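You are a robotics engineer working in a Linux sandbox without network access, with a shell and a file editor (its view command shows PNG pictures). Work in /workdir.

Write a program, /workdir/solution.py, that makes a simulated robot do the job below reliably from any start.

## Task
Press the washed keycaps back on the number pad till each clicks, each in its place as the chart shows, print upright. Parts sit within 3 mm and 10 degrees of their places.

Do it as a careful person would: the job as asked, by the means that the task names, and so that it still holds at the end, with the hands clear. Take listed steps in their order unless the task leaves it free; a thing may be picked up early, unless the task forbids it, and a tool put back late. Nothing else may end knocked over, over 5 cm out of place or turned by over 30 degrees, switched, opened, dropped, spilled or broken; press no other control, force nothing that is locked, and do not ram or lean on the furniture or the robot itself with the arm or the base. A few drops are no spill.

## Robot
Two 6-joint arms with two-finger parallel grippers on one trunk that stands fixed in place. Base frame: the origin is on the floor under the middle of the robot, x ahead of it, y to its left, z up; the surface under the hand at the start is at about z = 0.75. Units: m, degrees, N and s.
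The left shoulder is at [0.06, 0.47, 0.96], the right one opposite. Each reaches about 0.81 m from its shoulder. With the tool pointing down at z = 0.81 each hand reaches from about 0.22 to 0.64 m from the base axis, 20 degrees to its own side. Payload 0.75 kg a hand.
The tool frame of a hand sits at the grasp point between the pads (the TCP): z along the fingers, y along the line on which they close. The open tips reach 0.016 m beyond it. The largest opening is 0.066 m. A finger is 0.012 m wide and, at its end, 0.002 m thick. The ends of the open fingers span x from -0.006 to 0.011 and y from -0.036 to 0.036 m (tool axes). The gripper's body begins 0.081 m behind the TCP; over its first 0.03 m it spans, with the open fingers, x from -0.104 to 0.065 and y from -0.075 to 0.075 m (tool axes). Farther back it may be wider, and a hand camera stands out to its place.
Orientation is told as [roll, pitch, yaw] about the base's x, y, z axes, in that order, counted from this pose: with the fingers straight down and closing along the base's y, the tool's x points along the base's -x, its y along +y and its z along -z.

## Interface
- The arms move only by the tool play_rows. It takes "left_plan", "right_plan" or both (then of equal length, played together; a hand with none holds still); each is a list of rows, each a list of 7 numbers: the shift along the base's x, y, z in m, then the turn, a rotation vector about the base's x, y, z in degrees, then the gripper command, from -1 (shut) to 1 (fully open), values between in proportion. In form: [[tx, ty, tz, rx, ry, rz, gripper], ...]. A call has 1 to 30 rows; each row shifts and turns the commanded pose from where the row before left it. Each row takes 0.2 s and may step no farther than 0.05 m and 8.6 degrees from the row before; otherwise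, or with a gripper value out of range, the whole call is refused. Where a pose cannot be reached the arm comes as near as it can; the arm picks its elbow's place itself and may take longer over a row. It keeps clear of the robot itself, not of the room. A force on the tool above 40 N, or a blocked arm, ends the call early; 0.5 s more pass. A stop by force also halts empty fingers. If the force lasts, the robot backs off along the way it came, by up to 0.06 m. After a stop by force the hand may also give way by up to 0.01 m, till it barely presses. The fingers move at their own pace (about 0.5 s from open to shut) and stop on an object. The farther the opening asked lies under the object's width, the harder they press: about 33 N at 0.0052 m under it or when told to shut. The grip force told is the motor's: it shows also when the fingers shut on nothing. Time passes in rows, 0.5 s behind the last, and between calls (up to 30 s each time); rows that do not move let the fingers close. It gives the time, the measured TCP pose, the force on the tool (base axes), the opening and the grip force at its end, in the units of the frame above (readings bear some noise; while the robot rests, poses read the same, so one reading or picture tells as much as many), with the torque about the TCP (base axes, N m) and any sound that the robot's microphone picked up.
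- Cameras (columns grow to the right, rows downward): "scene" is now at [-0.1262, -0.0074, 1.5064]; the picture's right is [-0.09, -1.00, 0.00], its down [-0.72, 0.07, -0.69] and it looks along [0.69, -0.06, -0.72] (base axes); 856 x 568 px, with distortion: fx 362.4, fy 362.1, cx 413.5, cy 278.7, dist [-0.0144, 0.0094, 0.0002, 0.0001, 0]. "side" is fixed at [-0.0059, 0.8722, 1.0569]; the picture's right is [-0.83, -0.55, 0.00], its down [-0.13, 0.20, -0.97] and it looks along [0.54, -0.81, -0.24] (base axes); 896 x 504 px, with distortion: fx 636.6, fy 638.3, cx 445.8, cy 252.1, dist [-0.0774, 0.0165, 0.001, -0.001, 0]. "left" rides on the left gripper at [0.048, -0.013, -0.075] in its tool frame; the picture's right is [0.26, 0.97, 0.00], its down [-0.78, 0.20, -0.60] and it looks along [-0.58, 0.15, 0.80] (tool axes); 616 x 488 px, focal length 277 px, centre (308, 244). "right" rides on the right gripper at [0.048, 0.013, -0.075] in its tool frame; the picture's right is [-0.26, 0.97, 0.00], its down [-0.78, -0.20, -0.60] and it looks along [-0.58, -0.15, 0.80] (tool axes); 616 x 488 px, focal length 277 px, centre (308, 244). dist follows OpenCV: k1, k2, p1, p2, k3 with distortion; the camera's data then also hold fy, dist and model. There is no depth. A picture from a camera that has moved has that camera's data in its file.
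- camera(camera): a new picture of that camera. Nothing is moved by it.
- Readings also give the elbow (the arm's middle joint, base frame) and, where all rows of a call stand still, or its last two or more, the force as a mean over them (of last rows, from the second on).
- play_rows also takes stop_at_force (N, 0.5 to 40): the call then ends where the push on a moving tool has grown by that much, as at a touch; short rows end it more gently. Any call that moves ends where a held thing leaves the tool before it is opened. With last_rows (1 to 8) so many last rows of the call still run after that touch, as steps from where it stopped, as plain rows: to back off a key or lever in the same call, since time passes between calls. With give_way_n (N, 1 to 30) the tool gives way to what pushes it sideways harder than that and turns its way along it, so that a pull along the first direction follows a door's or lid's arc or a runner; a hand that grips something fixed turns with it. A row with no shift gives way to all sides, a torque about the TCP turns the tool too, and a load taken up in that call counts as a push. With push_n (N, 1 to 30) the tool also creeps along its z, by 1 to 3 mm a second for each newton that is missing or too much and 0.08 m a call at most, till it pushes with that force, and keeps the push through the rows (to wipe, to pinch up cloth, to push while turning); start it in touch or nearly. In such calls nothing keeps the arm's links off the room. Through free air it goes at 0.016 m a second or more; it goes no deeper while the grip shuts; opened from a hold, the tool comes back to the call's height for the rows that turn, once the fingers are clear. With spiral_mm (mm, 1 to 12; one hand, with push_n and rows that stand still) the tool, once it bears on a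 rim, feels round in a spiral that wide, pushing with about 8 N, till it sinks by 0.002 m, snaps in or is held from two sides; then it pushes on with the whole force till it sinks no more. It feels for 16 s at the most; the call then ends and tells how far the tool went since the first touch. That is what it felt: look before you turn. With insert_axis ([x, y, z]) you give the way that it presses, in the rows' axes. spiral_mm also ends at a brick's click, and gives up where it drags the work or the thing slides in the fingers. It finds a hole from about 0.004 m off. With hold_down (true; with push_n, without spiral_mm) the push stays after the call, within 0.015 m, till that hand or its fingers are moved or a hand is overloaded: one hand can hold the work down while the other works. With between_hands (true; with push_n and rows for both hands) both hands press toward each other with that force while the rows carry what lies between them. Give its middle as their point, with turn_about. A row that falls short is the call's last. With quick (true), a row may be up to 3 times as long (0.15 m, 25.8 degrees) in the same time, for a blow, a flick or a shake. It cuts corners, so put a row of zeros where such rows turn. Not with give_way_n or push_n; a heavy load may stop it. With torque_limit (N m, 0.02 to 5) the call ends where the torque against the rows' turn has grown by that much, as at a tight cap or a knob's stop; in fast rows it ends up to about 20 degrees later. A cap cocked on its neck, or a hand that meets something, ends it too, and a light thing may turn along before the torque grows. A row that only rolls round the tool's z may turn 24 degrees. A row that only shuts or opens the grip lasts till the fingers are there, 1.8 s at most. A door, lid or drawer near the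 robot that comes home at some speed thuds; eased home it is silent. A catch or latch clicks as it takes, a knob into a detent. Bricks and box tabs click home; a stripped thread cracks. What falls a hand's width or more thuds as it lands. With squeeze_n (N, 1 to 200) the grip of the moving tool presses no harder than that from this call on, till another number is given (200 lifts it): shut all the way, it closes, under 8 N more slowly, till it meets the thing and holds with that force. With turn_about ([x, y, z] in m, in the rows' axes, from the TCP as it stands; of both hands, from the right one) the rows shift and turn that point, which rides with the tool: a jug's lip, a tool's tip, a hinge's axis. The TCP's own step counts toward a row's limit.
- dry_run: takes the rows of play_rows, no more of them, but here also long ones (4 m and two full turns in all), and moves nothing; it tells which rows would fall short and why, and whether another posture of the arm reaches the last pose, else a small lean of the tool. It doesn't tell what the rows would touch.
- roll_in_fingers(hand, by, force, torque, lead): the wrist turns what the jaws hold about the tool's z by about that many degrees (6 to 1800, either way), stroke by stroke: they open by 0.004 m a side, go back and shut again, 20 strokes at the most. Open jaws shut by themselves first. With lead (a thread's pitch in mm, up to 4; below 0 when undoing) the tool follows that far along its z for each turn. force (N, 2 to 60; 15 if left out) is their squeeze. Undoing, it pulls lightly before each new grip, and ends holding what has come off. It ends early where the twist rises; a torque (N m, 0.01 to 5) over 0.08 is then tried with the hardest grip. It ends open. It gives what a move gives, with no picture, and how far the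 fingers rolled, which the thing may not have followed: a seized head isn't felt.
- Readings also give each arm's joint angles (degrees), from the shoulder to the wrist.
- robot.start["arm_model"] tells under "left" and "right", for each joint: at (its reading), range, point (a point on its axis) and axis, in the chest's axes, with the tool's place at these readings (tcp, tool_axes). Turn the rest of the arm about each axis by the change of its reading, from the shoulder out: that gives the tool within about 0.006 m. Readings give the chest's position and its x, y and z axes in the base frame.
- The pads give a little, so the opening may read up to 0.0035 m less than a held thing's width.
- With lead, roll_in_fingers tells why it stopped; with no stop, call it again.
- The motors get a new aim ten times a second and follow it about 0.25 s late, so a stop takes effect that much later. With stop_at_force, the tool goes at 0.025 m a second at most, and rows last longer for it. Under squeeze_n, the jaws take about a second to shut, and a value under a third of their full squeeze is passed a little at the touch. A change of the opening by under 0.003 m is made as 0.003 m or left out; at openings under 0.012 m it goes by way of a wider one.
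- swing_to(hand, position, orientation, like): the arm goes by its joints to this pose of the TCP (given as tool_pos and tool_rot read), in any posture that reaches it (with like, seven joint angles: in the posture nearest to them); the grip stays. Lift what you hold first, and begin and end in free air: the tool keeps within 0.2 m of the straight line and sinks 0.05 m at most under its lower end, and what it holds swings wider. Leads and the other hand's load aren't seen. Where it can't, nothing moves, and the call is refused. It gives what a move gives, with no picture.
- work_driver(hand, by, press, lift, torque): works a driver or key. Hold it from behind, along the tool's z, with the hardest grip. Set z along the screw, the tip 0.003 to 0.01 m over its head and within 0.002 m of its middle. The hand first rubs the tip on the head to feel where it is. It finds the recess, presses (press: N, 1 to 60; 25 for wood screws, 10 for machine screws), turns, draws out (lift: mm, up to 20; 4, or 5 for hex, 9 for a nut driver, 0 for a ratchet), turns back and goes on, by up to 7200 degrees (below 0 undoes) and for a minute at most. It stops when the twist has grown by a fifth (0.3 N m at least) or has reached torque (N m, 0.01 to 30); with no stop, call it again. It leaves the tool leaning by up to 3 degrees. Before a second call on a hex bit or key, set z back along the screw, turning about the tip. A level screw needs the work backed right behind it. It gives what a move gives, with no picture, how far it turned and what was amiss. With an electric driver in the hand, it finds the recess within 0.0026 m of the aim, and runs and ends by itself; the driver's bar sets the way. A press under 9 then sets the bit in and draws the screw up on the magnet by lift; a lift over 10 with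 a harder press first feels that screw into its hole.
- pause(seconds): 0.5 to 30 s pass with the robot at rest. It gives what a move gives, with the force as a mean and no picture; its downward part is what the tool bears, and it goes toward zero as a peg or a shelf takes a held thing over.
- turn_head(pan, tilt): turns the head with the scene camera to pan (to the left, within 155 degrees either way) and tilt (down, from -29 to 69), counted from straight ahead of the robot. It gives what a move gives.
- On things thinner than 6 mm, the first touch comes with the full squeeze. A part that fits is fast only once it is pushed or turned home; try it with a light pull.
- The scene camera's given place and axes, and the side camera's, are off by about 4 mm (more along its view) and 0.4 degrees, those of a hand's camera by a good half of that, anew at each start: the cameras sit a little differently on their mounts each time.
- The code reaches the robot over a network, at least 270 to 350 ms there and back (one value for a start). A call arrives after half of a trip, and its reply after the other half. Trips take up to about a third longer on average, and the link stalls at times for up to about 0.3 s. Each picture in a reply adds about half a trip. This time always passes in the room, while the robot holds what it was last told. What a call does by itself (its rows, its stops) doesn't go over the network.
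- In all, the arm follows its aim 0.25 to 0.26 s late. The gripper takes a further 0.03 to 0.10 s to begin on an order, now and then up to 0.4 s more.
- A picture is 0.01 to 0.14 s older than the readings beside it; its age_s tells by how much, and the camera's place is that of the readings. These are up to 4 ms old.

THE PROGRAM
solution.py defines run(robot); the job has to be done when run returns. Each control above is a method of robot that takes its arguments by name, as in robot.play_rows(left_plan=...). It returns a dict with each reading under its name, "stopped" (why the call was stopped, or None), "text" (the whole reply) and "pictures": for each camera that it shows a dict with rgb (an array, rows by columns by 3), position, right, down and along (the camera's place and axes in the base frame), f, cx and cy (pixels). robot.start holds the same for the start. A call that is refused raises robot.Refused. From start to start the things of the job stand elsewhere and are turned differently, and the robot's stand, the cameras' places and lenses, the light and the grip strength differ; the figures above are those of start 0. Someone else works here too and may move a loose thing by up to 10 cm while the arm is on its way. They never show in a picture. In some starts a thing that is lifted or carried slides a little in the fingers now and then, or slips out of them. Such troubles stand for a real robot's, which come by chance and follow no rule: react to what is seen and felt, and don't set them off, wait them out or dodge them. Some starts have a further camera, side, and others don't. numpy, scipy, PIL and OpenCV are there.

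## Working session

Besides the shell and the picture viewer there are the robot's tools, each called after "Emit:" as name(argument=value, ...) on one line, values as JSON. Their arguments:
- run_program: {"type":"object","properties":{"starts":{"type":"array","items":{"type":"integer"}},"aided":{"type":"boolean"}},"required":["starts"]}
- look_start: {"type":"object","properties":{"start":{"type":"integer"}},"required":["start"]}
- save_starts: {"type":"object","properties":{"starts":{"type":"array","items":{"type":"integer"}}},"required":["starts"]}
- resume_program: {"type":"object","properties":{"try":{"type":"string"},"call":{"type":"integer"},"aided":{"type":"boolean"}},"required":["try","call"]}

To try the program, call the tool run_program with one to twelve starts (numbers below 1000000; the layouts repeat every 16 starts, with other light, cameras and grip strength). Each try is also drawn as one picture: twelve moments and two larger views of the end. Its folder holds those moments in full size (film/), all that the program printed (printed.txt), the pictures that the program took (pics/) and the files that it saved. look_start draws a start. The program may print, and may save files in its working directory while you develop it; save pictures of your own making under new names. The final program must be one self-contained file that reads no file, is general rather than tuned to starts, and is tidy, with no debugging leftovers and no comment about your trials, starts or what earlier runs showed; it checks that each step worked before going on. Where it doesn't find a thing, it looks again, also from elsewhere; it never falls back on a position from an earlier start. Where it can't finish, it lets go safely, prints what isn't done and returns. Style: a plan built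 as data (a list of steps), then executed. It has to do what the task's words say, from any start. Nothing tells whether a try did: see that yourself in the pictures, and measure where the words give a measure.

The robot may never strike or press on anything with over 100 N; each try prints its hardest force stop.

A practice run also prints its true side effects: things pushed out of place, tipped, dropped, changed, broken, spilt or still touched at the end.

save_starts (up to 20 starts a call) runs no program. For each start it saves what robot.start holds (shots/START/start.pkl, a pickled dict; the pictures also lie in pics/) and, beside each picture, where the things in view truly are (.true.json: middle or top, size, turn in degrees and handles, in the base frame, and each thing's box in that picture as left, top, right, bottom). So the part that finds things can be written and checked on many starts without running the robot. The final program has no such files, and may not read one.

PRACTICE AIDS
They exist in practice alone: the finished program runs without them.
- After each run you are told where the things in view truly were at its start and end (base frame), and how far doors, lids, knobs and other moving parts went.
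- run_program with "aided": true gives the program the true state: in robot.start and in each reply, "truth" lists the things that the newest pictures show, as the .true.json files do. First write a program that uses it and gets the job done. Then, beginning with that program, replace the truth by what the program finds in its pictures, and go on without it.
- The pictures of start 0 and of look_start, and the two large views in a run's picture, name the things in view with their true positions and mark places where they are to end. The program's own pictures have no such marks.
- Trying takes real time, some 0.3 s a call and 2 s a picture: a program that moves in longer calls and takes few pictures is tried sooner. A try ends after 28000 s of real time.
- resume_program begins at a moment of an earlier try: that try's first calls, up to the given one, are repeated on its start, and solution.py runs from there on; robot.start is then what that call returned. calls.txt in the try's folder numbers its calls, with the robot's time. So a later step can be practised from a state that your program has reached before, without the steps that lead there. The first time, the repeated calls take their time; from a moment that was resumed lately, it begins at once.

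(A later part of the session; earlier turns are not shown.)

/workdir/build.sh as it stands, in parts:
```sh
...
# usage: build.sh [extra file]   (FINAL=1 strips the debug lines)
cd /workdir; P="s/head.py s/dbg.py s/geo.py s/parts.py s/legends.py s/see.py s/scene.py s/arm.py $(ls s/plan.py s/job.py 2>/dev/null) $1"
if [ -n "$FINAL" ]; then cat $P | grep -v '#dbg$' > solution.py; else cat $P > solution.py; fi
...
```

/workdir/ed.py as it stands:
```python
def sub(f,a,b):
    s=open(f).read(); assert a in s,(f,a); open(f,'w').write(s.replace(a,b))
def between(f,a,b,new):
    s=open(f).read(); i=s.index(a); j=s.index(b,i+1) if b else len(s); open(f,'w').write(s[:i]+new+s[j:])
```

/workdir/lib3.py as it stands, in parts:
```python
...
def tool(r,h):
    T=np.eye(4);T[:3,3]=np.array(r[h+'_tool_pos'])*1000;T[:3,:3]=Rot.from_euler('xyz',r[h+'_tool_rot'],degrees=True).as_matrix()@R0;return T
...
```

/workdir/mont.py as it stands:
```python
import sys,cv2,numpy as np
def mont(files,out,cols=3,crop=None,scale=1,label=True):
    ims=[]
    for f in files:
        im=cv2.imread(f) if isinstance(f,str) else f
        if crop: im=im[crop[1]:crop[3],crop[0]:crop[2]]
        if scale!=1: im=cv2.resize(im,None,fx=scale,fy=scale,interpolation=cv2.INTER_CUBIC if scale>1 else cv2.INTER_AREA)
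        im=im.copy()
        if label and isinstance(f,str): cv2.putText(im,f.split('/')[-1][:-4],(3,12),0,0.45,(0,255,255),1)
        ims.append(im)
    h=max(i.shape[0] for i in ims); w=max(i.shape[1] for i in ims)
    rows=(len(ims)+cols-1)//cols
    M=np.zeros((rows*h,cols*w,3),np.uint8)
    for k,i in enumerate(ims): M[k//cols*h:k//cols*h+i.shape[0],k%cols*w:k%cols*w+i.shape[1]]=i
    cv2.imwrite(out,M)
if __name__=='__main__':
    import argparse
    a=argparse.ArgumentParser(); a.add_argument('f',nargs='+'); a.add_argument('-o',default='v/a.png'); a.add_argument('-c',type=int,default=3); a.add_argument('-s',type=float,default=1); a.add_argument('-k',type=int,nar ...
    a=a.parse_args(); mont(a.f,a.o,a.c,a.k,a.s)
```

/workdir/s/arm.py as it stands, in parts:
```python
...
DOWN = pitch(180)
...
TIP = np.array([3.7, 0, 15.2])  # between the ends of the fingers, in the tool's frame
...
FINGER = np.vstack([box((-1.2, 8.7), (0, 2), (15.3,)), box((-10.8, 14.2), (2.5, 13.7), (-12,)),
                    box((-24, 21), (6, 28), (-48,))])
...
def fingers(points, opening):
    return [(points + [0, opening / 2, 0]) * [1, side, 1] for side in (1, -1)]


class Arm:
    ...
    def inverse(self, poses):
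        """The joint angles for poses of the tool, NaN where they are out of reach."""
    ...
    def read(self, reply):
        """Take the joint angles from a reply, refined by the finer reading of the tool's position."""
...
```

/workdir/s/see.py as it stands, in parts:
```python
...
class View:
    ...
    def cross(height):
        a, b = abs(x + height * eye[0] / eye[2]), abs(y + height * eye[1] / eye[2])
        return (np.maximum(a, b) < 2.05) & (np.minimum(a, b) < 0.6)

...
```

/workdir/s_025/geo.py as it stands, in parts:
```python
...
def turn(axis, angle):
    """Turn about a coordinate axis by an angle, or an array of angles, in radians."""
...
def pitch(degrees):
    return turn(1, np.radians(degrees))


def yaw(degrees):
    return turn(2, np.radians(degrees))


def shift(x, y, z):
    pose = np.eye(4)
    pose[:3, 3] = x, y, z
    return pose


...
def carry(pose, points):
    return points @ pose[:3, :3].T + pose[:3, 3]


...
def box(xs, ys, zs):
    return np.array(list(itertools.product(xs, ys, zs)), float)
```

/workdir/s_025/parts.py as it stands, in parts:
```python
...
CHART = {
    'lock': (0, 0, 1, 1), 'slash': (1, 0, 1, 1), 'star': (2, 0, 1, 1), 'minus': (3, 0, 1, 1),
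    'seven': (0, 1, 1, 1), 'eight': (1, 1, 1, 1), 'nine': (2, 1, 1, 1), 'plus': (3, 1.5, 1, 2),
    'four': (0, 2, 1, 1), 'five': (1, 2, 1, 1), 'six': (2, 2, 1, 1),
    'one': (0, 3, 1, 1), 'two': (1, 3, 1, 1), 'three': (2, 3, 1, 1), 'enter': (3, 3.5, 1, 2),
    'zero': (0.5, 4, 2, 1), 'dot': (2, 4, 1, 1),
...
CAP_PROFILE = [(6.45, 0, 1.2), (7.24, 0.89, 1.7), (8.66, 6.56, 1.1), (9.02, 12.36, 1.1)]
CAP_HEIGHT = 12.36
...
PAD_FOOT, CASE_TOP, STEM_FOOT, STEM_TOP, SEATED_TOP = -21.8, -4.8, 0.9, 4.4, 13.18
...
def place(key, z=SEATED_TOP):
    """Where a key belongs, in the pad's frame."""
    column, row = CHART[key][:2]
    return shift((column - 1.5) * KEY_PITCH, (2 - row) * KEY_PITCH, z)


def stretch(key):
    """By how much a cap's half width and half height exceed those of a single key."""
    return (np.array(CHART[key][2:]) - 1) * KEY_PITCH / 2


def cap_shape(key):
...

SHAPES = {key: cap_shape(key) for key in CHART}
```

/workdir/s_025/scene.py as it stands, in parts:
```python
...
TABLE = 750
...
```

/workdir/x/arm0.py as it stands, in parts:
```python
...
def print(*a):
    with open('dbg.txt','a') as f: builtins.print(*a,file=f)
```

View /workdir/v/a.png

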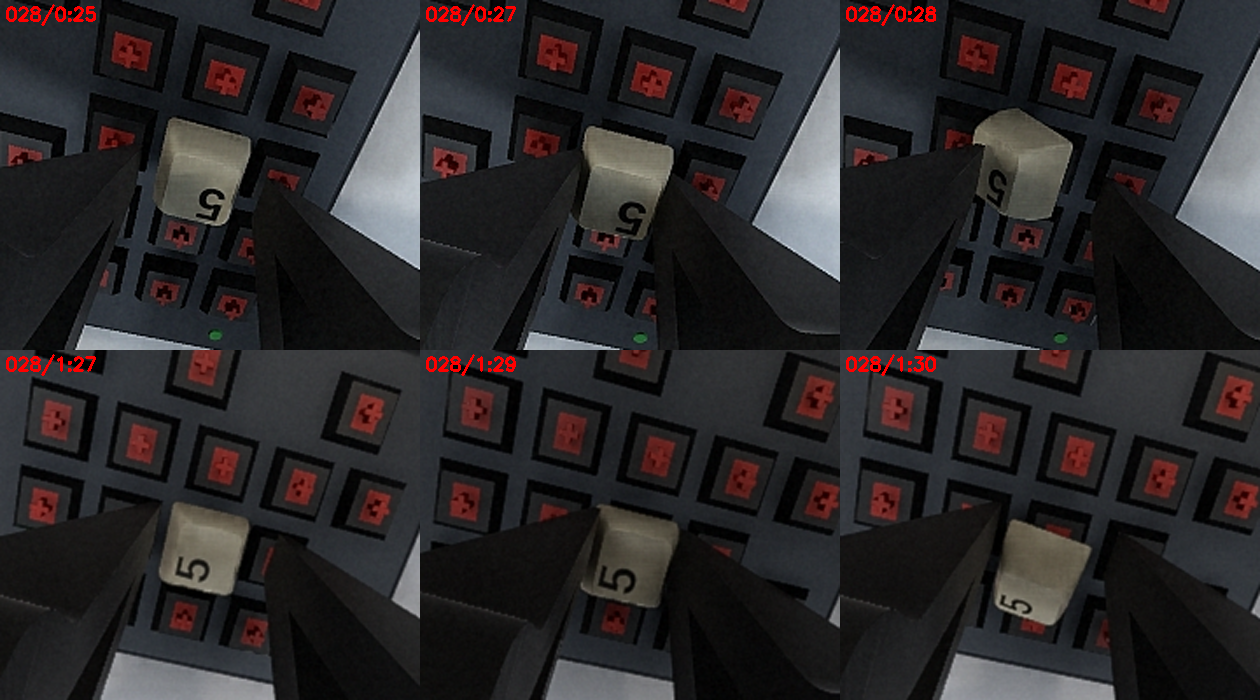

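```bash
cd /workdir && cat > s/plan.py <<'E'


# ---------------------------------------------------------------- choosing grips

GRIP_DEPTH = 8.7  # of the fingertips under a cap's top; only that low down are its sides steep
RELEASE = 6  # by how much the fingers open to let go
CRUISE = TABLE + 75  # height of the fingertips on the way
SOCKET = np.array([0, 0, -CAP_HEIGHT])
# Outermost points of the hand's body and its camera, and points all over a finger's end, in the tool's frame.
HAND_BODY = np.vstack([box((-104,), (-25, 25), (-85, -111)), box((65,), (-30, 30), (-70, -111)),
                       box((-35, 35), (-75, 75), (-81, -111))])
FINGER_END = np.vstack([np.linspace(ring[:2], ring[2:], 4).reshape(-1, 3)
                        for ring in np.linspace(FINGER[:4], FINGER[4:8], 9)[:6]])
QUARTERS, LEANS = np.array(list(itertools.product(range(0, 360, 90), range(-30, 41, 5)))).T
LEAN_COSTS = (LEANS / 12) ** 2 - LEANS / 40


def grip_pose(quarter, lean):
    """The tool in the frame of the cap that it holds. A leaning fingertip holds with its lower corner."""
    contact = TIP - [4 * np.clip(lean / 15, -1, 1), 0, 0]
    return yaw(quarter) @ shift(0, 0, -GRIP_DEPTH) @ pitch(lean) @ DOWN @ shift(*-contact)


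GRIPS = np.array([grip_pose(quarter, lean) for quarter, lean in zip(QUARTERS, LEANS)])


def grip_depth(held):
    """How far the fingertips reach under the top of a cap that has this pose in the tool's frame."""
    return -carry(inv(held), TIP + box((-5, 5), (0,), (0,)))[:, 2].min()


def grip_width(key, held):
    return np.ptp(carry(held, SHAPES[key])[:, 1])


def raised(tools, z=CRUISE):
    """The same poses of the tool with the fingertips at a height."""
    tools = tools.copy()
    tools[..., 2, 3] = z - tools[..., 2, :3] @ TIP
    return tools


def strain(arm, tools, wall):
    """How awkward poses of the tool are for an arm; infinite near its limits or near an obstacle.
    A stretched arm is inexact. The wall is the line x = wall[0] * y + wall[1] beyond which things may stand."""
    _, lift, elbow, forearm, wrist, spin = np.moveaxis(np.degrees(arm.inverse(tools)), -1, 0)
    x, y, z = np.moveaxis(tools[..., :3, :3] @ HAND_BODY.T + tools[..., :3, 3:], -2, 0)
    beyond = np.max(x - np.polyval(wall, y), -1)
    clear = (beyond < 45) & np.all(z > np.where(x < 205, TABLE + 105, TABLE + 22), -1)
    within = (lift < 66) & (elbow > 32) & (abs(forearm) < 120) & (wrist > 22) & (wrist < 120) & (abs(spin) < 163)
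    excess = np.maximum([(lift - 58) / 4, (66 - elbow) / 7, (40 - wrist) / 10, beyond / 20], 0)
    return np.where(clear & within, np.sum(excess ** 2, 0) + (spin / 160) ** 4, np.inf)


def handling_costs(arm, tools, wall):
    """The cost of coming down to each of an array of poses of the tool."""
    return np.maximum(strain(arm, tools, wall), strain(arm, raised(tools), wall))


def shortfall(tool, openings, seated):
    """By how much a pose of the tool in the pad's frame is too low for the fingers to move through
    some openings clear of the stems and the seated caps."""
    points = carry(tool, np.vstack([finger for opening in openings for finger in fingers(FINGER_END, opening)]))
    return np.max(relief(points, seated) - points[:, 2])


def crowding(key, held, seated):
    """How far over its seat a held cap has to be let go because of its neighbours; 0 if they leave room."""
    width = grip_width(key, held)
    lacking = shortfall(place(key) @ inv(held), (width, width + RELEASE), seated)
    return grip_depth(held) if lacking > 0 and lacking > grip_depth(held) - (SEATED_TOP - STEM_TOP) + 0.1 else 0


def seating_costs(key, seated):
    """The cost of each grip at a key: few keys on the camera's side, or no room for the fingers."""
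    in_sight = [sum((inv(place(key) @ yaw(quarter)) @ place(other))[0, 3] < -5 for other in CHART) for quarter in QUARTERS]
    return 6 / (np.array(in_sight) + 0.4) + CROWDING_COST * np.array([crowding(key, inv(grip), seated) > 0 for grip in GRIPS])


CROWDING_COST = 3
E
python - <<'E'
from ed import *
sub('s/parts.py','''SHAPES = {key: cap_shape(key) for key in CHART}
''','''SHAPES = {key: cap_shape(key) for key in CHART}


def relief(points, seated):
    """The height of the stems or the seated caps under points in the pad's frame, with a little to spare."""
    halves, depths, _ = np.transpose(CAP_PROFILE)
    heights = np.full(points.shape[:-1], STEM_TOP)
    for key in seated:
        distance = np.max(abs(points - place(key)[:3, 3])[..., :2] - stretch(key), -1) - 0.5
        heights = np.maximum(heights, SEATED_TOP - np.interp(distance, halves, depths))
    return heights


def resting(key, cap, z):
    """The same pose of a cap with its lowest point at a height."""
    return shift(0, 0, z - carry(cap, SHAPES[key])[:, 2].min()) @ cap


def stance(key, cap):
    """The pose that an upright cap in the same place would have. If the cap lies on its side or its back,
    turning it about the y axis of that pose rights it."""
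    if cap[2, 2] > 0.8:
        return cap
    axes = [axis for axis in cap[:3, np.argsort(-stretch(key))].T if abs(axis[2]) < 0.72]
    along = np.cross(axes[0], [0, 0, 1])
    along *= -1 if along @ cap[:3, 2] > 0 else 1
    middle = carry(cap, np.array([0, 0, -7.5]))
    return shift(*middle[:2], carry(cap, SHAPES[key])[:, 2].min() + CAP_HEIGHT) @ turn(2, np.arctan2(along[1], along[0]))
''')
E
cat > t16.py <<'E'
import os; os.environ['PARTS']='head legends geo parts see scene arm plan'
exec(open('lib.py').read())
ORDER = ['four', 'six', 'lock', 'star', 'dot', 'five', 'slash', 'minus', 'zero', 'seven', 'nine', 'one', 'three', 'enter', 'eight', 'two', 'plus']
t=time.time()
for i,key in enumerate(ORDER):
    c=np.array([crowding(key,inv(g),ORDER[:i])>0 for g in GRIPS]).reshape(4,-1)
    print('%-6s'%key,' '.join(''.join('X' if v else '.' for v in r) for r in c))
print(time.time()-t, [round(grip_depth(inv(g)),1) for g in GRIPS[:15]])
E
python t16.py
```

```text
four   ......X........ ......X........ ......X........ ......X........
six    ......X........ ......X........ ......X........ ......X........
lock   ......X........ ......X........ ......X........ ......X........
star   ......X........ ......X........ ......X........ ......X........
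dot    ......X........ ......X........ ......X........ ......X........
five   ......X........ XXXXXXXXXXXXXXX ......X........ XXXXXXXXXXXXXXX
slash  ......X........ XXXXXXXXXXXXXXX ......X........ XXXXXXXXXXXXXXX
minus  ......X........ XXXXXXXXXXXXXXX ......X........ XXXXXXXXXXXXXXX
zero   ......X........ XXXXXXXXXXXXXXX ......X........ XXXXXXXXXXXXXXX
seven  XXXXXXXXXXXXXXX ......X......XX XXXXXXXXXXXXXXX ......X......XX
nine   XXXXXXXXXXXXXXX ......X......XX XXXXXXXXXXXXXXX ......X......XX
one    XXXXXXXXXXXXXXX ......X......XX XXXXXXXXXXXXXXX ......X......XX
three  XXXXXXXXXXXXXXX ......X......XX XXXXXXXXXXXXXXX ......X......XX
enter  ......X........ XXXXXXXXXXXXXXX ......X......XX XXXXXXXXXXXXXXX
eight  XXXXXXXXXXXXXXX XXXXXXXXXXXXXXX XXXXXXXXXXXXXXX XXXXXXXXXXXXXXX
two    XXXXXXXXXXXXXXX XXXXXXXXXXXXXXX XXXXXXXXXXXXXXX XXXXXXXXXXXXXXX
plus   XXXXXXXXXXXXXXX XXXXXXXXXXXXXXX XXXXXXXXXXXXXXX XXXXXXXXXXXXXXX
0.2418830394744873 [np.float64(9.2), np.float64(9.1), np.float64(9.0), np.float64(9.0), np.float64(9.1), np.float64(9.0), np.float64(8.7), np.float64(9.0), np.float64(9.1), np.float64(9.0), np.float64(9.0), np.float64(9.1), np.float64(9.2), np.float64(9.3), np.float64(9.3)]
```

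```bash
cd /workdir && cat build.sh && wc -l s/*.py && cat s/head.py s/dbg.py s/geo.py s/parts.py
```

```text
#!/bin/bash
# usage: build.sh [extra file]   (FINAL=1 strips the debug lines)
cd /workdir; P="s/head.py s/dbg.py s/geo.py s/parts.py s/legends.py s/see.py s/scene.py s/arm.py $(ls s/plan.py s/job.py 2>/dev/null) $1"
if [ -n "$FINAL" ]; then cat $P | grep -v '#dbg$' > solution.py; else cat $P > solution.py; fi
python3 -c "import ast;ast.parse(open('solution.py').read())" && wc -l solution.py
  222 s/arm.py
   35 s/dbg.py
   63 s/geo.py
   10 s/head.py
  410 s/job.py
   50 s/legends.py
   72 s/parts.py
   80 s/plan.py
   47 s/scene.py
  357 s/see.py
 1346 total
import base64
import copy
import itertools
import zlib

import cv2
import numpy as np
from numpy.linalg import inv, norm
from scipy.ndimage import gaussian_filter
from scipy.spatial.transform import Rotation
import pickle, builtins, time as _time  #dbg
np.set_printoptions(suppress=True, linewidth=200, precision=2)  #dbg
cv2.setNumThreads(1)  #dbg
_T0 = _time.time()  #dbg
def dbg(*a):  #dbg
    with open('dbg.txt', 'a') as f: builtins.print(*a, file=f)  #dbg
_LOOKS = [0]  #dbg
def log(kind, **kw):  #dbg
    if kind == 'look':  #dbg
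        kw['sum'] = int(kw.pop('rgb').sum()); _LOOKS[0] += 1; dbg('    look', _LOOKS[0], kw['hand'], 't=%d' % (_time.time() - _T0))  #dbg
    with open('log.pkl', 'ab') as f: pickle.dump(dict(kind=kind, **kw), f)  #dbg
_CALLS = [0]  #dbg
class Counting:  #dbg
    def __init__(self, robot): self._r = robot; self.start = robot.start; self.Refused = robot.Refused  #dbg
    def __getattr__(self, name):  #dbg
        def call(**kw):  #dbg
            _CALLS[0] += 1; return getattr(self._r, name)(**kw)  #dbg
        return call  #dbg
def checkpoint(job):  #dbg
    state = {k: v for k, v in job.__dict__.items() if k not in ('robot', 'arms')}  #dbg
    for k, v in state.items():  #dbg
        if isinstance(v, Arm): state[k] = ('ARM', v.hand)  #dbg
        if isinstance(v, dict) and v and isinstance(next(iter(v)), Arm): state[k] = {('ARM', a.hand): p for a, p in v.items()}  #dbg
    arms = [{k: v for k, v in a.__dict__.items() if k not in ('robot', 'reply')} for a in job.arms]  #dbg
    with open('states.pkl', 'ab') as f: f.write(zlib.compress(pickle.dumps((_CALLS[0], state, arms)), 1).hex().encode() + b'\n')  #dbg
    return _CALLS[0]  #dbg
def restore(robot, folder, call):  #dbg
    states = [pickle.loads(zlib.decompress(bytes.fromhex(l))) for l in open('/workdir/runs/%s/states.pkl' % folder)]  #dbg
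    _CALLS[0], state, arms = [s for s in states if s[0] == call][-1]  #dbg
    now = robot.start; robot.start = pickle.load(open('/workdir/shots/0/start.pkl', 'rb'))  #dbg
    job = Job(robot); robot.start = now  #dbg
    for a, d in zip(job.arms, arms): a.__dict__.update(d)  #dbg
    arm = lambda k: job.arms[k[1] == 'right'] if isinstance(k, tuple) and k[:1] == ('ARM',) else k  #dbg
    for k, v in state.items(): setattr(job, k, {arm(a): p for a, p in v.items()} if isinstance(v, dict) else arm(v) if isinstance(v, tuple) and isinstance(v[0], str) else v)  #dbg
    return job  #dbg

# ---------------------------------------------------------------- poses (4 x 4 matrices, mm)

def turn(axis, angle):
    """Turn about a coordinate axis by an angle, or an array of angles, in radians."""
    angle = np.asarray(angle, float)
    pose = np.zeros(angle.shape + (4, 4))
    i, j = (axis + 1) % 3, (axis + 2) % 3
    pose[..., axis, axis] = pose[..., 3, 3] = 1
    pose[..., i, i] = pose[..., j, j] = np.cos(angle)
    pose[..., j, i] = np.sin(angle)
    pose[..., i, j] = -np.sin(angle)
    return pose


def roll(degrees):
    return turn(0, np.radians(degrees))


def pitch(degrees):
    return turn(1, np.radians(degrees))


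def yaw(degrees):
    return turn(2, np.radians(degrees))


def shift(x, y, z):
    pose = np.eye(4)
    pose[:3, 3] = x, y, z
    return pose


def from_vector(vector):
    """Pose from a rotation vector in degrees followed by a shift."""
    pose = shift(*vector[3:])
    pose[:3, :3] = Rotation.from_rotvec(vector[:3], degrees=True).as_matrix()
    return pose


def to_vector(pose):
    return np.r_[Rotation.from_matrix(pose[:3, :3]).as_rotvec(degrees=True), pose[:3, 3]]


def carry(pose, points):
    return points @ pose[:3, :3].T + pose[:3, 3]


def heading(pose):
    return np.degrees(np.arctan2(pose[1, 0], pose[0, 0]))


def angle_between(a, b):
    return np.degrees(np.arccos(np.clip(np.sum(a * b, -1), -1, 1)))


def levelled(pose, z):
    return shift(*pose[:2, 3], z) @ yaw(heading(pose))


def box(xs, ys, zs):
    return np.array(list(itertools.product(xs, ys, zs)), float)


# ---------------------------------------------------------------- the pad and its caps

# The chart: column, row (from the lamp's end), width and height of each key, in keys.
CHART = {
    'lock': (0, 0, 1, 1), 'slash': (1, 0, 1, 1), 'star': (2, 0, 1, 1), 'minus': (3, 0, 1, 1),
    'seven': (0, 1, 1, 1), 'eight': (1, 1, 1, 1), 'nine': (2, 1, 1, 1), 'plus': (3, 1.5, 1, 2),
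    'four': (0, 2, 1, 1), 'five': (1, 2, 1, 1), 'six': (2, 2, 1, 1),
    'one': (0, 3, 1, 1), 'two': (1, 3, 1, 1), 'three': (2, 3, 1, 1), 'enter': (3, 3.5, 1, 2),
    'zero': (0.5, 4, 2, 1), 'dot': (2, 4, 1, 1),
}
KEY_PITCH = 19.05

# A cap's frame lies in the middle of its top, with y towards the top of the print. Its profile
# is half width, depth under the top and corner radius.
CAP_PROFILE = [(6.45, 0, 1.2), (7.24, 0.89, 1.7), (8.66, 6.56, 1.1), (9.02, 12.36, 1.1)]
CAP_HEIGHT = 12.36

# The pad's frame lies in the middle of the keys, with y towards the lamp. Heights in that frame:
PAD_FOOT, CASE_TOP, STEM_FOOT, STEM_TOP, SEATED_TOP = -21.8, -4.8, 0.9, 4.4, 13.18
CASE = box((-45.75, 45.75), (-55.3, 63.3), (-6.3, PAD_FOOT))


def place(key, z=SEATED_TOP):
    """Where a key belongs, in the pad's frame."""
    column, row = CHART[key][:2]
    return shift((column - 1.5) * KEY_PITCH, (2 - row) * KEY_PITCH, z)


def stretch(key):
    """By how much a cap's half width and half height exceed those of a single key."""
    return (np.array(CHART[key][2:]) - 1) * KEY_PITCH / 2


def cap_shape(key):
    points = []
    for half, depth, radius in CAP_PROFILE:
        for quarter, side in enumerate([(1, 1), (-1, 1), (-1, -1), (1, -1)]):
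            for angle in np.radians(90 * quarter + np.array([0, 30, 60, 90])):
                corner = side * (half - radius + stretch(key))
                points.append([*(corner + radius * np.array([np.cos(angle), np.sin(angle)])), -depth])
    return np.array(points)


SHAPES = {key: cap_shape(key) for key in CHART}


def relief(points, seated):
    """The height of the stems or the seated caps under points in the pad's frame, with a little to spare."""
    halves, depths, _ = np.transpose(CAP_PROFILE)
    heights = np.full(points.shape[:-1], STEM_TOP)
    for key in seated:
        distance = np.max(abs(points - place(key)[:3, 3])[..., :2] - stretch(key), -1) - 0.5
        heights = np.maximum(heights, SEATED_TOP - np.interp(distance, halves, depths))
    return heights


def resting(key, cap, z):
    """The same pose of a cap with its lowest point at a height."""
    return shift(0, 0, z - carry(cap, SHAPES[key])[:, 2].min()) @ cap


def stance(key, cap):
    """The pose that an upright cap in the same place would have. If the cap lies on its side or its back,
    turning it about the y axis of that pose rights it."""
    if cap[2, 2] > 0.8:
        return cap
    axes = [axis for axis in cap[:3, np.argsort(-stretch(key))].T if abs(axis[2]) < 0.72]
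    along = np.cross(axes[0], [0, 0, 1])
    along *= -1 if along @ cap[:3, 2] > 0 else 1
    middle = carry(cap, np.array([0, 0, -7.5]))
    return shift(*middle[:2], carry(cap, SHAPES[key])[:, 2].min() + CAP_HEIGHT) @ turn(2, np.arctan2(along[1], along[0]))
```

```bash
cd /workdir && cat s/job.py
```

```text
# ---------------------------------------------------------------- the job

SQUEEZE_FIRST, SQUEEZE = 7, 25
PRESSES = (22, 29)
DETOUR_COST = 5


class Job:
    """What is known of the pad and the caps, and the steps that the plan is made of."""

    def __init__(self, robot):
        self.robot = robot
        self.arms = [Arm(robot, 'left'), Arm(robot, 'right')]
        self.working = None  # the arm that is out of its resting place
        self.held = None  # key and pose in the tool's frame of the cap in the working hand
        self.caps = {}  # poses of the loose caps
        self.seated = set()
        self.pads = {}  # the pad's pose as each arm has it; their readings differ by millimetres and degrees
        self.trays, self.pad_hint, self.wall, self.room = [], None, None, None
        self.last_seen, self.pad_lost = {}, False

    # ------------------------------------------------------------ moving about

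    @staticmethod
    def resting_place(arm):
        return shift(330, 560 * arm.side, TABLE + 210) @ DOWN

    def use(self, arm):
        """Make room for an arm: only one is out of its resting place at a time."""
        if self.working not in (None, arm):
            self.working.go(self.resting_place(self.working))
        self.working = arm

    def look_at(self, point, height=85, angles=(0, 45, -45, 90, -90), arms=None):
        """Bring the handier camera over a point of the table. Gives the arm and its picture, or None."""
        options = []
        for arm, angle, lean in itertools.product(arms or self.arms, angles, (0, 20, -20)):
            outward = np.degrees(np.arctan2(*(point - arm.shoulder[:2])[::-1]))
            tool = shift(*point, TABLE + 15) @ yaw(outward + angle) @ pitch(lean) @ shift(10, 0, height - 15) @ DOWN @ shift(*-TIP)
            cost = strain(arm, tool, self.wall) + (lean - 5) ** 2 / 300 + abs(angle - angles[0]) / 45
            options.append((cost + 0.5 * (arm is not self.working), arm, tool))
        cost, arm, tool = min(options, key=lambda option: option[0])
        if not np.isfinite(cost):
            return None
        self.use(arm)
        arm.gap = OPEN
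        arm.go(tool)
        return arm, arm.look()

    # ------------------------------------------------------------ finding things

    def wake(self):
        """Swing both arms aside and measure how their cameras sit."""
        for arm in self.arms:
            arm.swing(self.resting_place(arm))
        for arm in self.arms:
            self.use(arm)
            for y, angle in (330, 90), (250, 90), (250, 130), (150, 60):
                arm.go(shift(290, y * arm.side, TABLE + 100) @ yaw(-angle * arm.side) @ DOWN)
                if arm.calibrate(arm.look()):
                    break
            arm.go(self.resting_place(arm))
            self.working = None

    def survey_table(self):
        """Find the trays and the free part of the table with the head camera."""
        for pan, tilt in (0, 52), (15, 48), (-15, 48):
            self.robot.turn_head(pan=pan, tilt=tilt)
            self.trays, self.pad_hint, self.room = overview(self.robot.camera(camera='scene')['pictures']['scene'])
            if len(self.trays) == 2:
                break
        if not self.trays:
            raise Trouble('no tray is to be seen')
        far = np.vstack([tray[np.argsort(tray[:, 0])[2:]] for tray in self.trays])
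        self.wall = np.polyfit(far[:, 1], far[:, 0], 1)
        dbg('trays', [t.mean(0) for t in self.trays], 'pad', self.pad_hint, 'wall', self.wall)  #dbg

    def table_points(self, first):
        """Points that cover the table in front of the robot, from the nearest to a given one."""
        points = [np.array([x, y]) for y in range(-480, 481, 120) for x in np.linspace(290, np.polyval(self.wall, y) - 40, 3)]
        return [first] + sorted(points, key=lambda point: norm(point - first))

    def note_pad(self, arm, pad):
        if not self.pads or norm((pad - self.pads[arm])[:2, 3]) > 15:
            self.pads = dict.fromkeys(self.arms, pad)
        self.pads[arm] = pad

    def locate_pad(self):
        middle = np.mean([tray.mean(0) for tray in self.trays], 0)
        first = self.pads[self.working or self.arms[0]][:2, 3] if self.pads else middle if self.pad_hint is None else self.pad_hint
        for point in self.table_points(first):
            if sight := self.look_at(point, 110):
                arm, view = sight
                pad = find_pad(view, shift(*point, TABLE - PAD_FOOT), 110, self.seated)
                if pad is not None:
                    dbg('PAD', to_vector(pad))  #dbg
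                    self.pads, self.pad_lost = dict.fromkeys(self.arms, pad), False
                    return
        raise Trouble('the pad is not to be found')

    def loose(self):
        return [key for key in CHART if key not in self.seated]

    def note_caps(self, found):
        self.caps = {key: pose for key, pose in self.caps.items()
                     if all(norm((pose - other)[:2, 3]) > 20 for other in found.values())} | found
        self.last_seen.update({key: pose[:2, 3] for key, pose in found.items()})

    def spot_caps(self, point, radius):
        if sight := self.look_at(point):
            self.note_caps(find_caps(sight[1], self.loose(), shift(*point, TABLE + CAP_HEIGHT + 3), radius))

    def locate_caps(self):
        """Read the caps on the trays."""
        for tray in self.trays:
            for corner in tray:
                if len(self.caps) < len(self.loose()):
                    self.spot_caps(tray.mean(0) + 0.33 * (corner - tray.mean(0)), 80)
        dbg('CAPS', len(self.caps))  #dbg

    def search(self, key):
        """Look for a cap all over the table, starting where it was last."""
        for point in self.table_points(self.last_seen.get(key, self.trays[0].mean(0))):
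            self.spot_caps(point, 110)
            if key in self.caps:
                return
        raise Trouble(f'the {key} cap is not to be found')

    def sight_cap(self, arm, key, close):
        """Measure a loose cap that should lie under the hand."""
        view, near = arm.look(), self.caps.pop(key)
        found = find_caps(view, [key], near, 4, 0) if close else find_caps(view, self.loose(), near, 25)
        self.note_caps(found if key in found else find_caps(view, self.loose(), near, 110))
        if key not in found or norm(to_vector(inv(near) @ found[key]) / [30, 30, 20, 40, 40, 40]) > 1:
            raise Trouble(f'the {key} cap is not where it was')
        return found[key]

    def sight_held(self, arm, view):
        """Measure how the cap sits in the fingers."""
        key, held = self.held
        before = arm.pose @ held
        fits = [fit_cap(view, key, before, before, (3, 3, 3, 1.5, 1.5, 1.5))]
        if fits[0][1] < 0.85:
            fits += [fit_cap(view, key, hint, before, (15, 15, 15, 5, 5, 5))
                     for _, hint in legend_hints(view, [key], before, 4, 30)[:3]]
        pose, match, share = max(fits, key=lambda fit: fit[1] + 0.3 * fit[2])
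        dbg('      held', key, 'match %.2f share %.2f' % (match, share), to_vector(inv(before) @ pose), 'opening', arm.opening, 'tip', carry(inv(pose) @ arm.pose, TIP))  #dbg
        log('held', key=key, before=before, pose=pose)  #dbg
        if match < 0.65:
            raise Trouble(f'the {key} cap does not sit in the fingers as it should')
        self.held = key, inv(arm.pose) @ pose

    def has_slid(self, arm, view):
        key, held = self.held
        before = arm.pose @ held
        pose, match = fit_print(view, key, before, (0.2, 0.2, 1, 1, 1, 0.1))
        dbg('      track %.2f' % match, to_vector(inv(before) @ pose)[2:5])  #dbg
        return match < 0.65 or norm(to_vector(inv(before) @ pose)[2:5] / [2.5, 0.35, 0.35]) > 1

    def sight_pad(self, arm, view, close):
        """Measure the pad under the hand; if it is not where it was, look for it in the same picture."""
        before = self.pads[arm]
        if self.held:
            view = view.without([(arm.pose @ self.held[1], SHAPES[self.held[0]])])
        pad, count = fit_pad(view, before, self.seated, *([(0.7, 0.7, 1, 1.5, 1.5, 1), 3] if close else []))
        if count < (2 if close else 5):
            pad = find_pad(view, before, 120, self.seated)
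        if pad is None:
            self.pad_lost = True
            raise Trouble('the pad is not where it was')
        log('pad', before=before, pose=pad, seated=set(self.seated))  #dbg
        self.note_pad(arm, pad)
        return pad

    # ------------------------------------------------------------ planning a cap's way

    def free_spots(self):
        """Poses for a cap on the bare table, well away from everything else."""
        points = MAP[::20, ::15][(self.room[::20, ::15] > 45) & (MAP[::20, ::15, 0] < np.polyval(self.wall, MAP[::20, ::15, 1]) - 100)]
        pad = next(iter(self.pads.values()))
        points = [point for point in points if abs(point[1]) < 330 and norm(point[:2] - pad[:2, 3]) > 130
                  and all(norm(point[:2] - cap[:2, 3]) > 60 for cap in self.caps.values())]
        return np.array([shift(*point[:2], TABLE + CAP_HEIGHT) @ yaw(angle) for point in points for angle in range(0, 360, 30)])

    def route(self, key):
        """The arm and grip for a cap, and the spot where it has to be put down for another grip, if any."""
        crowding = crowding_costs(key, self.seated)
        take = {arm: GRIP_COSTS + handling_costs(arm, self.caps[key], self.wall) for arm in self.arms}
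        seat = {arm: crowding + handling_costs(arm, self.pads[arm] @ place(key), self.wall) for arm in self.arms}
        routes = [(cost, arm, grip, None) for arm in self.arms for grip, cost in enumerate(take[arm] + seat[arm])]
        spots = self.free_spots()
        if len(spots):
            at_spots = {arm: handling_costs(arm, spots, self.wall) for arm in self.arms}
            onward = np.min([(GRIP_COSTS + at_spots[arm] + seat[arm]).min(1) for arm in self.arms], 0)
            for arm in self.arms:
                costs = DETOUR_COST + take[arm] + at_spots[arm] + onward[:, None] + spots[:, :1, 3] / 200
                spot, grip = np.unravel_index(costs.argmin(), costs.shape)
                routes.append((costs[spot, grip], arm, grip, spots[spot]))
        cost, arm, grip, spot = min(routes, key=lambda route: route[0])
        dbg('ROUTE', key, 'cost %.1f' % cost, arm.hand, QUARTERS[grip], LEANS[grip], None if spot is None else to_vector(spot), 't=%d' % (_time.time() - _T0))  #dbg
        if not np.isfinite(cost):
            raise Trouble(f'the {key} cap or its place is out of reach')
        crowded = spot is None and is_crowded(key, QUARTERS[grip], self.seated)
        dbg('    crowded' * bool(crowded))  #dbg
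        return arm, grip_pose(QUARTERS[grip], LEANS[grip], SHALLOW if crowded else DEEP), spot

    # ------------------------------------------------------------ handling a cap

    def pick(self, arm, key, grip):
        self.use(arm)
        arm.gap = 2 * np.max(SHAPES[key] @ grip[:3, 1]) + 10
        arm.go(raised(self.caps[key] @ grip))
        cap = self.sight_cap(arm, key, False)
        arm.approach(cap @ grip, grip_depth(inv(grip)) + 8)
        tool = self.sight_cap(arm, key, True) @ grip
        for _ in range(5):
            error = arm.nudge(tool, TIP)
            dbg('      grasp error', error, error @ tool[:3, :3])  #dbg
            if abs(error @ tool[:3, 1]) < 1 and norm(error[:2]) < 1.5 and abs(error[2]) < 0.9:
                break
        arm.set_gap(0, squeeze_n=SQUEEZE_FIRST)
        self.held = key, inv(arm.pose) @ self.caps.pop(key)
        if arm.opening < 8:
            raise Trouble(f'the fingers missed the {key} cap')
        arm.go(raised(arm.pose), pace=20)
        self.sight_held(arm, arm.look())
        if grip_depth(self.held[1]) < 1.8:
            raise Trouble(f'the {key} cap is held by its very edge')

    def holding(self, arm, cap):
        """The tool's pose that brings the held cap to a pose, leaning a little if the arm falls short."""
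        outward = yaw(np.degrees(np.arctan2(*(cap[:2, 3] - arm.shoulder[:2])[::-1])))
        pivot = shift(*carry(cap, SOCKET)) @ outward
        for lean in range(7):
            tool = pivot @ pitch(-lean) @ inv(pivot) @ cap @ inv(self.held[1])
            if arm.inverse(tool)[1] < np.radians(66.5):
                return tool
        raise Trouble(f'the {self.held[0]} cap cannot be brought there in this grip')

    def steer(self, arm, cap, free=True):
        """Bring the held cap's socket to where a close pose has it. Gives the error that is left."""
        return arm.nudge(cap @ inv(self.held[1]), carry(self.held[1], SOCKET), free)

    def let_go(self, arm):
        """Open the fingers, barely so where they hold high up, and lift them off the cap."""
        depth = grip_depth(self.held[1])
        arm.set_gap(arm.opening + (8 if depth > 6.5 else 3.5))
        self.held = None
        arm.rise(depth + 6)

    def put_down(self, arm, spot):
        key = self.held[0]
        arm.go(raised(self.holding(arm, spot)))
        if self.has_slid(arm, view := arm.look()):
            self.sight_held(arm, view)
        arm.approach(self.holding(arm, spot), 12)
        for lower in range(3, 30, 6):
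            error = self.steer(arm, shift(0, 0, -lower) @ spot, False)
            dbg('      down', lower, error, arm.reply[arm.hand + '_contact_force'])  #dbg
            if error[2] > 4:
                break
        arm.relax()
        cap = arm.pose @ self.held[1]
        self.note_caps({key: levelled(cap, cap[2, 3])})
        self.let_go(arm)
        arm.go(raised(arm.pose), pace=20)

    def hover(self, arm, over):
        """Bring the held cap high over a place of the pad, and measure both."""
        for _ in range(3):
            arm.go(raised(self.holding(arm, self.pads[arm] @ over)))
            if self.has_slid(arm, view := arm.look()):
                self.sight_held(arm, view)
            pad = self.sight_pad(arm, view, False)
            if norm((raised(self.holding(arm, pad @ over)) - arm.pose)[:2, 3]) < 20:
                return pad
        raise Trouble('the pad keeps moving')

    def line_up(self, arm, key):
        """Bring the held cap to just over its stem. True if it is there."""
        over = place(key, STEM_TOP + CAP_HEIGHT)
        arm.approach(self.holding(arm, self.hover(arm, over) @ over @ shift(0, 0, -2)), 9)
        for _ in range(5):
            if self.has_slid(arm, view := arm.look()):
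                return False
            pad = self.sight_pad(arm, view, True)
            off = inv(pad @ over) @ arm.pose @ self.held[1]
            x, y, z = carry(off, SOCKET) - SOCKET
            dbg('    over', np.array([x, y, z]), to_vector(off)[:3])  #dbg
            if np.hypot(x, y) < 0.75 and z < 3.5 and abs(heading(off)) < 2:
                return True
            if np.hypot(x, y) > 8:
                return False
            for _ in range(3):
                error = self.steer(arm, pad @ over @ shift(0, 0, 2))
                dbg('      steer', error)  #dbg
                if norm(error[:2]) < 0.7 and error[2] < 1.2:
                    break
        return False

    @staticmethod
    def press_until_click(arm):
        goal = arm.joints
        for force in PRESSES:
            if not arm.clicked:
                arm.press(goal, force)
        arm.relax()

    def press_home(self, arm, key):
        """Lower the held cap on to its stem and press. True if it has found the stem."""
        arm.clicked = False
        error = self.steer(arm, self.pads[arm] @ place(key), False)
        dbg('    contact', error, arm.reply[arm.hand + '_contact_force'], arm.opening)  #dbg
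        self.press_until_click(arm)
        if arm.clicked:
            return True
        self.sight_held(arm, view := arm.look())
        off = carry(inv(self.sight_pad(arm, view, True) @ place(key)) @ arm.pose @ self.held[1], SOCKET) - SOCKET
        dbg('    NO CLICK at', off)  #dbg
        return norm(off[:2]) < 1.5 and off[2] < 2.3

    def seat(self, arm, key):
        """Press the held cap on to its stem till it clicks; if need be, once more with the shut fingers."""
        for _ in range(3):
            if self.line_up(arm, key) and self.press_home(arm, key):
                break
            dbg('RETRY', key)  #dbg
            arm.rise(10)
        else:
            raise Trouble(f'the {key} cap did not find its stem')
        on_top = shift(0, 0, grip_depth(self.held[1]) - 0.5) @ arm.pose
        self.let_go(arm)
        if not arm.clicked:
            arm.set_gap(0)
            arm.nudge(shift(0, 0, 3) @ on_top, TIP)
            error = arm.nudge(on_top, TIP, False)
            dbg('    FINGERTIP', error)  #dbg
            self.press_until_click(arm)
            arm.rise(8)
        arm.go(raised(arm.pose), pace=20)
        if not arm.clicked:
            self.note_caps({key: self.pads[arm] @ place(key)})
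            raise Trouble(f'the {key} cap did not click')
        self.seated.add(key)
        self.sight_pad(arm, arm.look(), False)

    def mount(self, key):
        """Bring a cap from wherever it lies on to its stem."""
        for _ in range(4):
            if self.pad_lost:
                self.locate_pad()
            if key in self.seated:
                return
            if key not in self.caps:
                self.search(key)
            arm, grip, spot = self.route(key)
            self.pick(arm, key, grip)
            if spot is None:
                self.seat(arm, key)
            else:
                self.put_down(arm, spot)
        if key not in self.seated:
            raise Trouble(f'no grip was found that brings the {key} cap to its place')

    def recover(self):
        """After trouble: get the hand clear and empty."""
        arm = self.working
        if arm is None:
            return
        if self.held:
            self.last_seen[self.held[0]] = arm.pose[:2, 3]
        if arm.aim is None:
            arm.get_clear()
        elif carry(arm.pose, TIP)[2] < CRUISE - 10:
            arm.rise(12)
            arm.go(raised(arm.pose), pace=20)
        arm.look()  #dbg
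        if self.held and arm.opening > 8:
            spots = self.free_spots()
            costs = strain(arm, spots @ inv(self.held[1]), self.wall) + norm((spots - arm.pose)[:, :2, 3], axis=1) / 100
            self.put_down(arm, spots[costs.argmin()])
        self.held = None

    def rest(self):
        self.use(None)


# In this order all but the last three caps can be held on two sides that have no neighbour yet.
ORDER = ['four', 'six', 'lock', 'star', 'dot', 'five', 'slash', 'minus', 'zero',
         'seven', 'nine', 'one', 'three', 'enter', 'eight', 'two', 'plus']
PLAN = [('wake',), ('survey_table',), ('locate_caps',), ('locate_pad',), *[('mount', key) for key in ORDER], ('rest',)]


def run(robot):
    job, troubles = Job(robot), 0
    for name, *arguments in PLAN:
        for attempt in range(3):
            try:
                getattr(job, name)(*arguments)
                break
            except Trouble as trouble:
                dbg('TROUBLE', trouble)  #dbg
                print('trouble:', str(trouble)[:90])
                troubles += 1
                if troubles > 7 or 'pad is not to be found' in str(trouble): return
                job.recover()
                if 'found' in str(trouble): break
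    print('done', len(job.seated))
```

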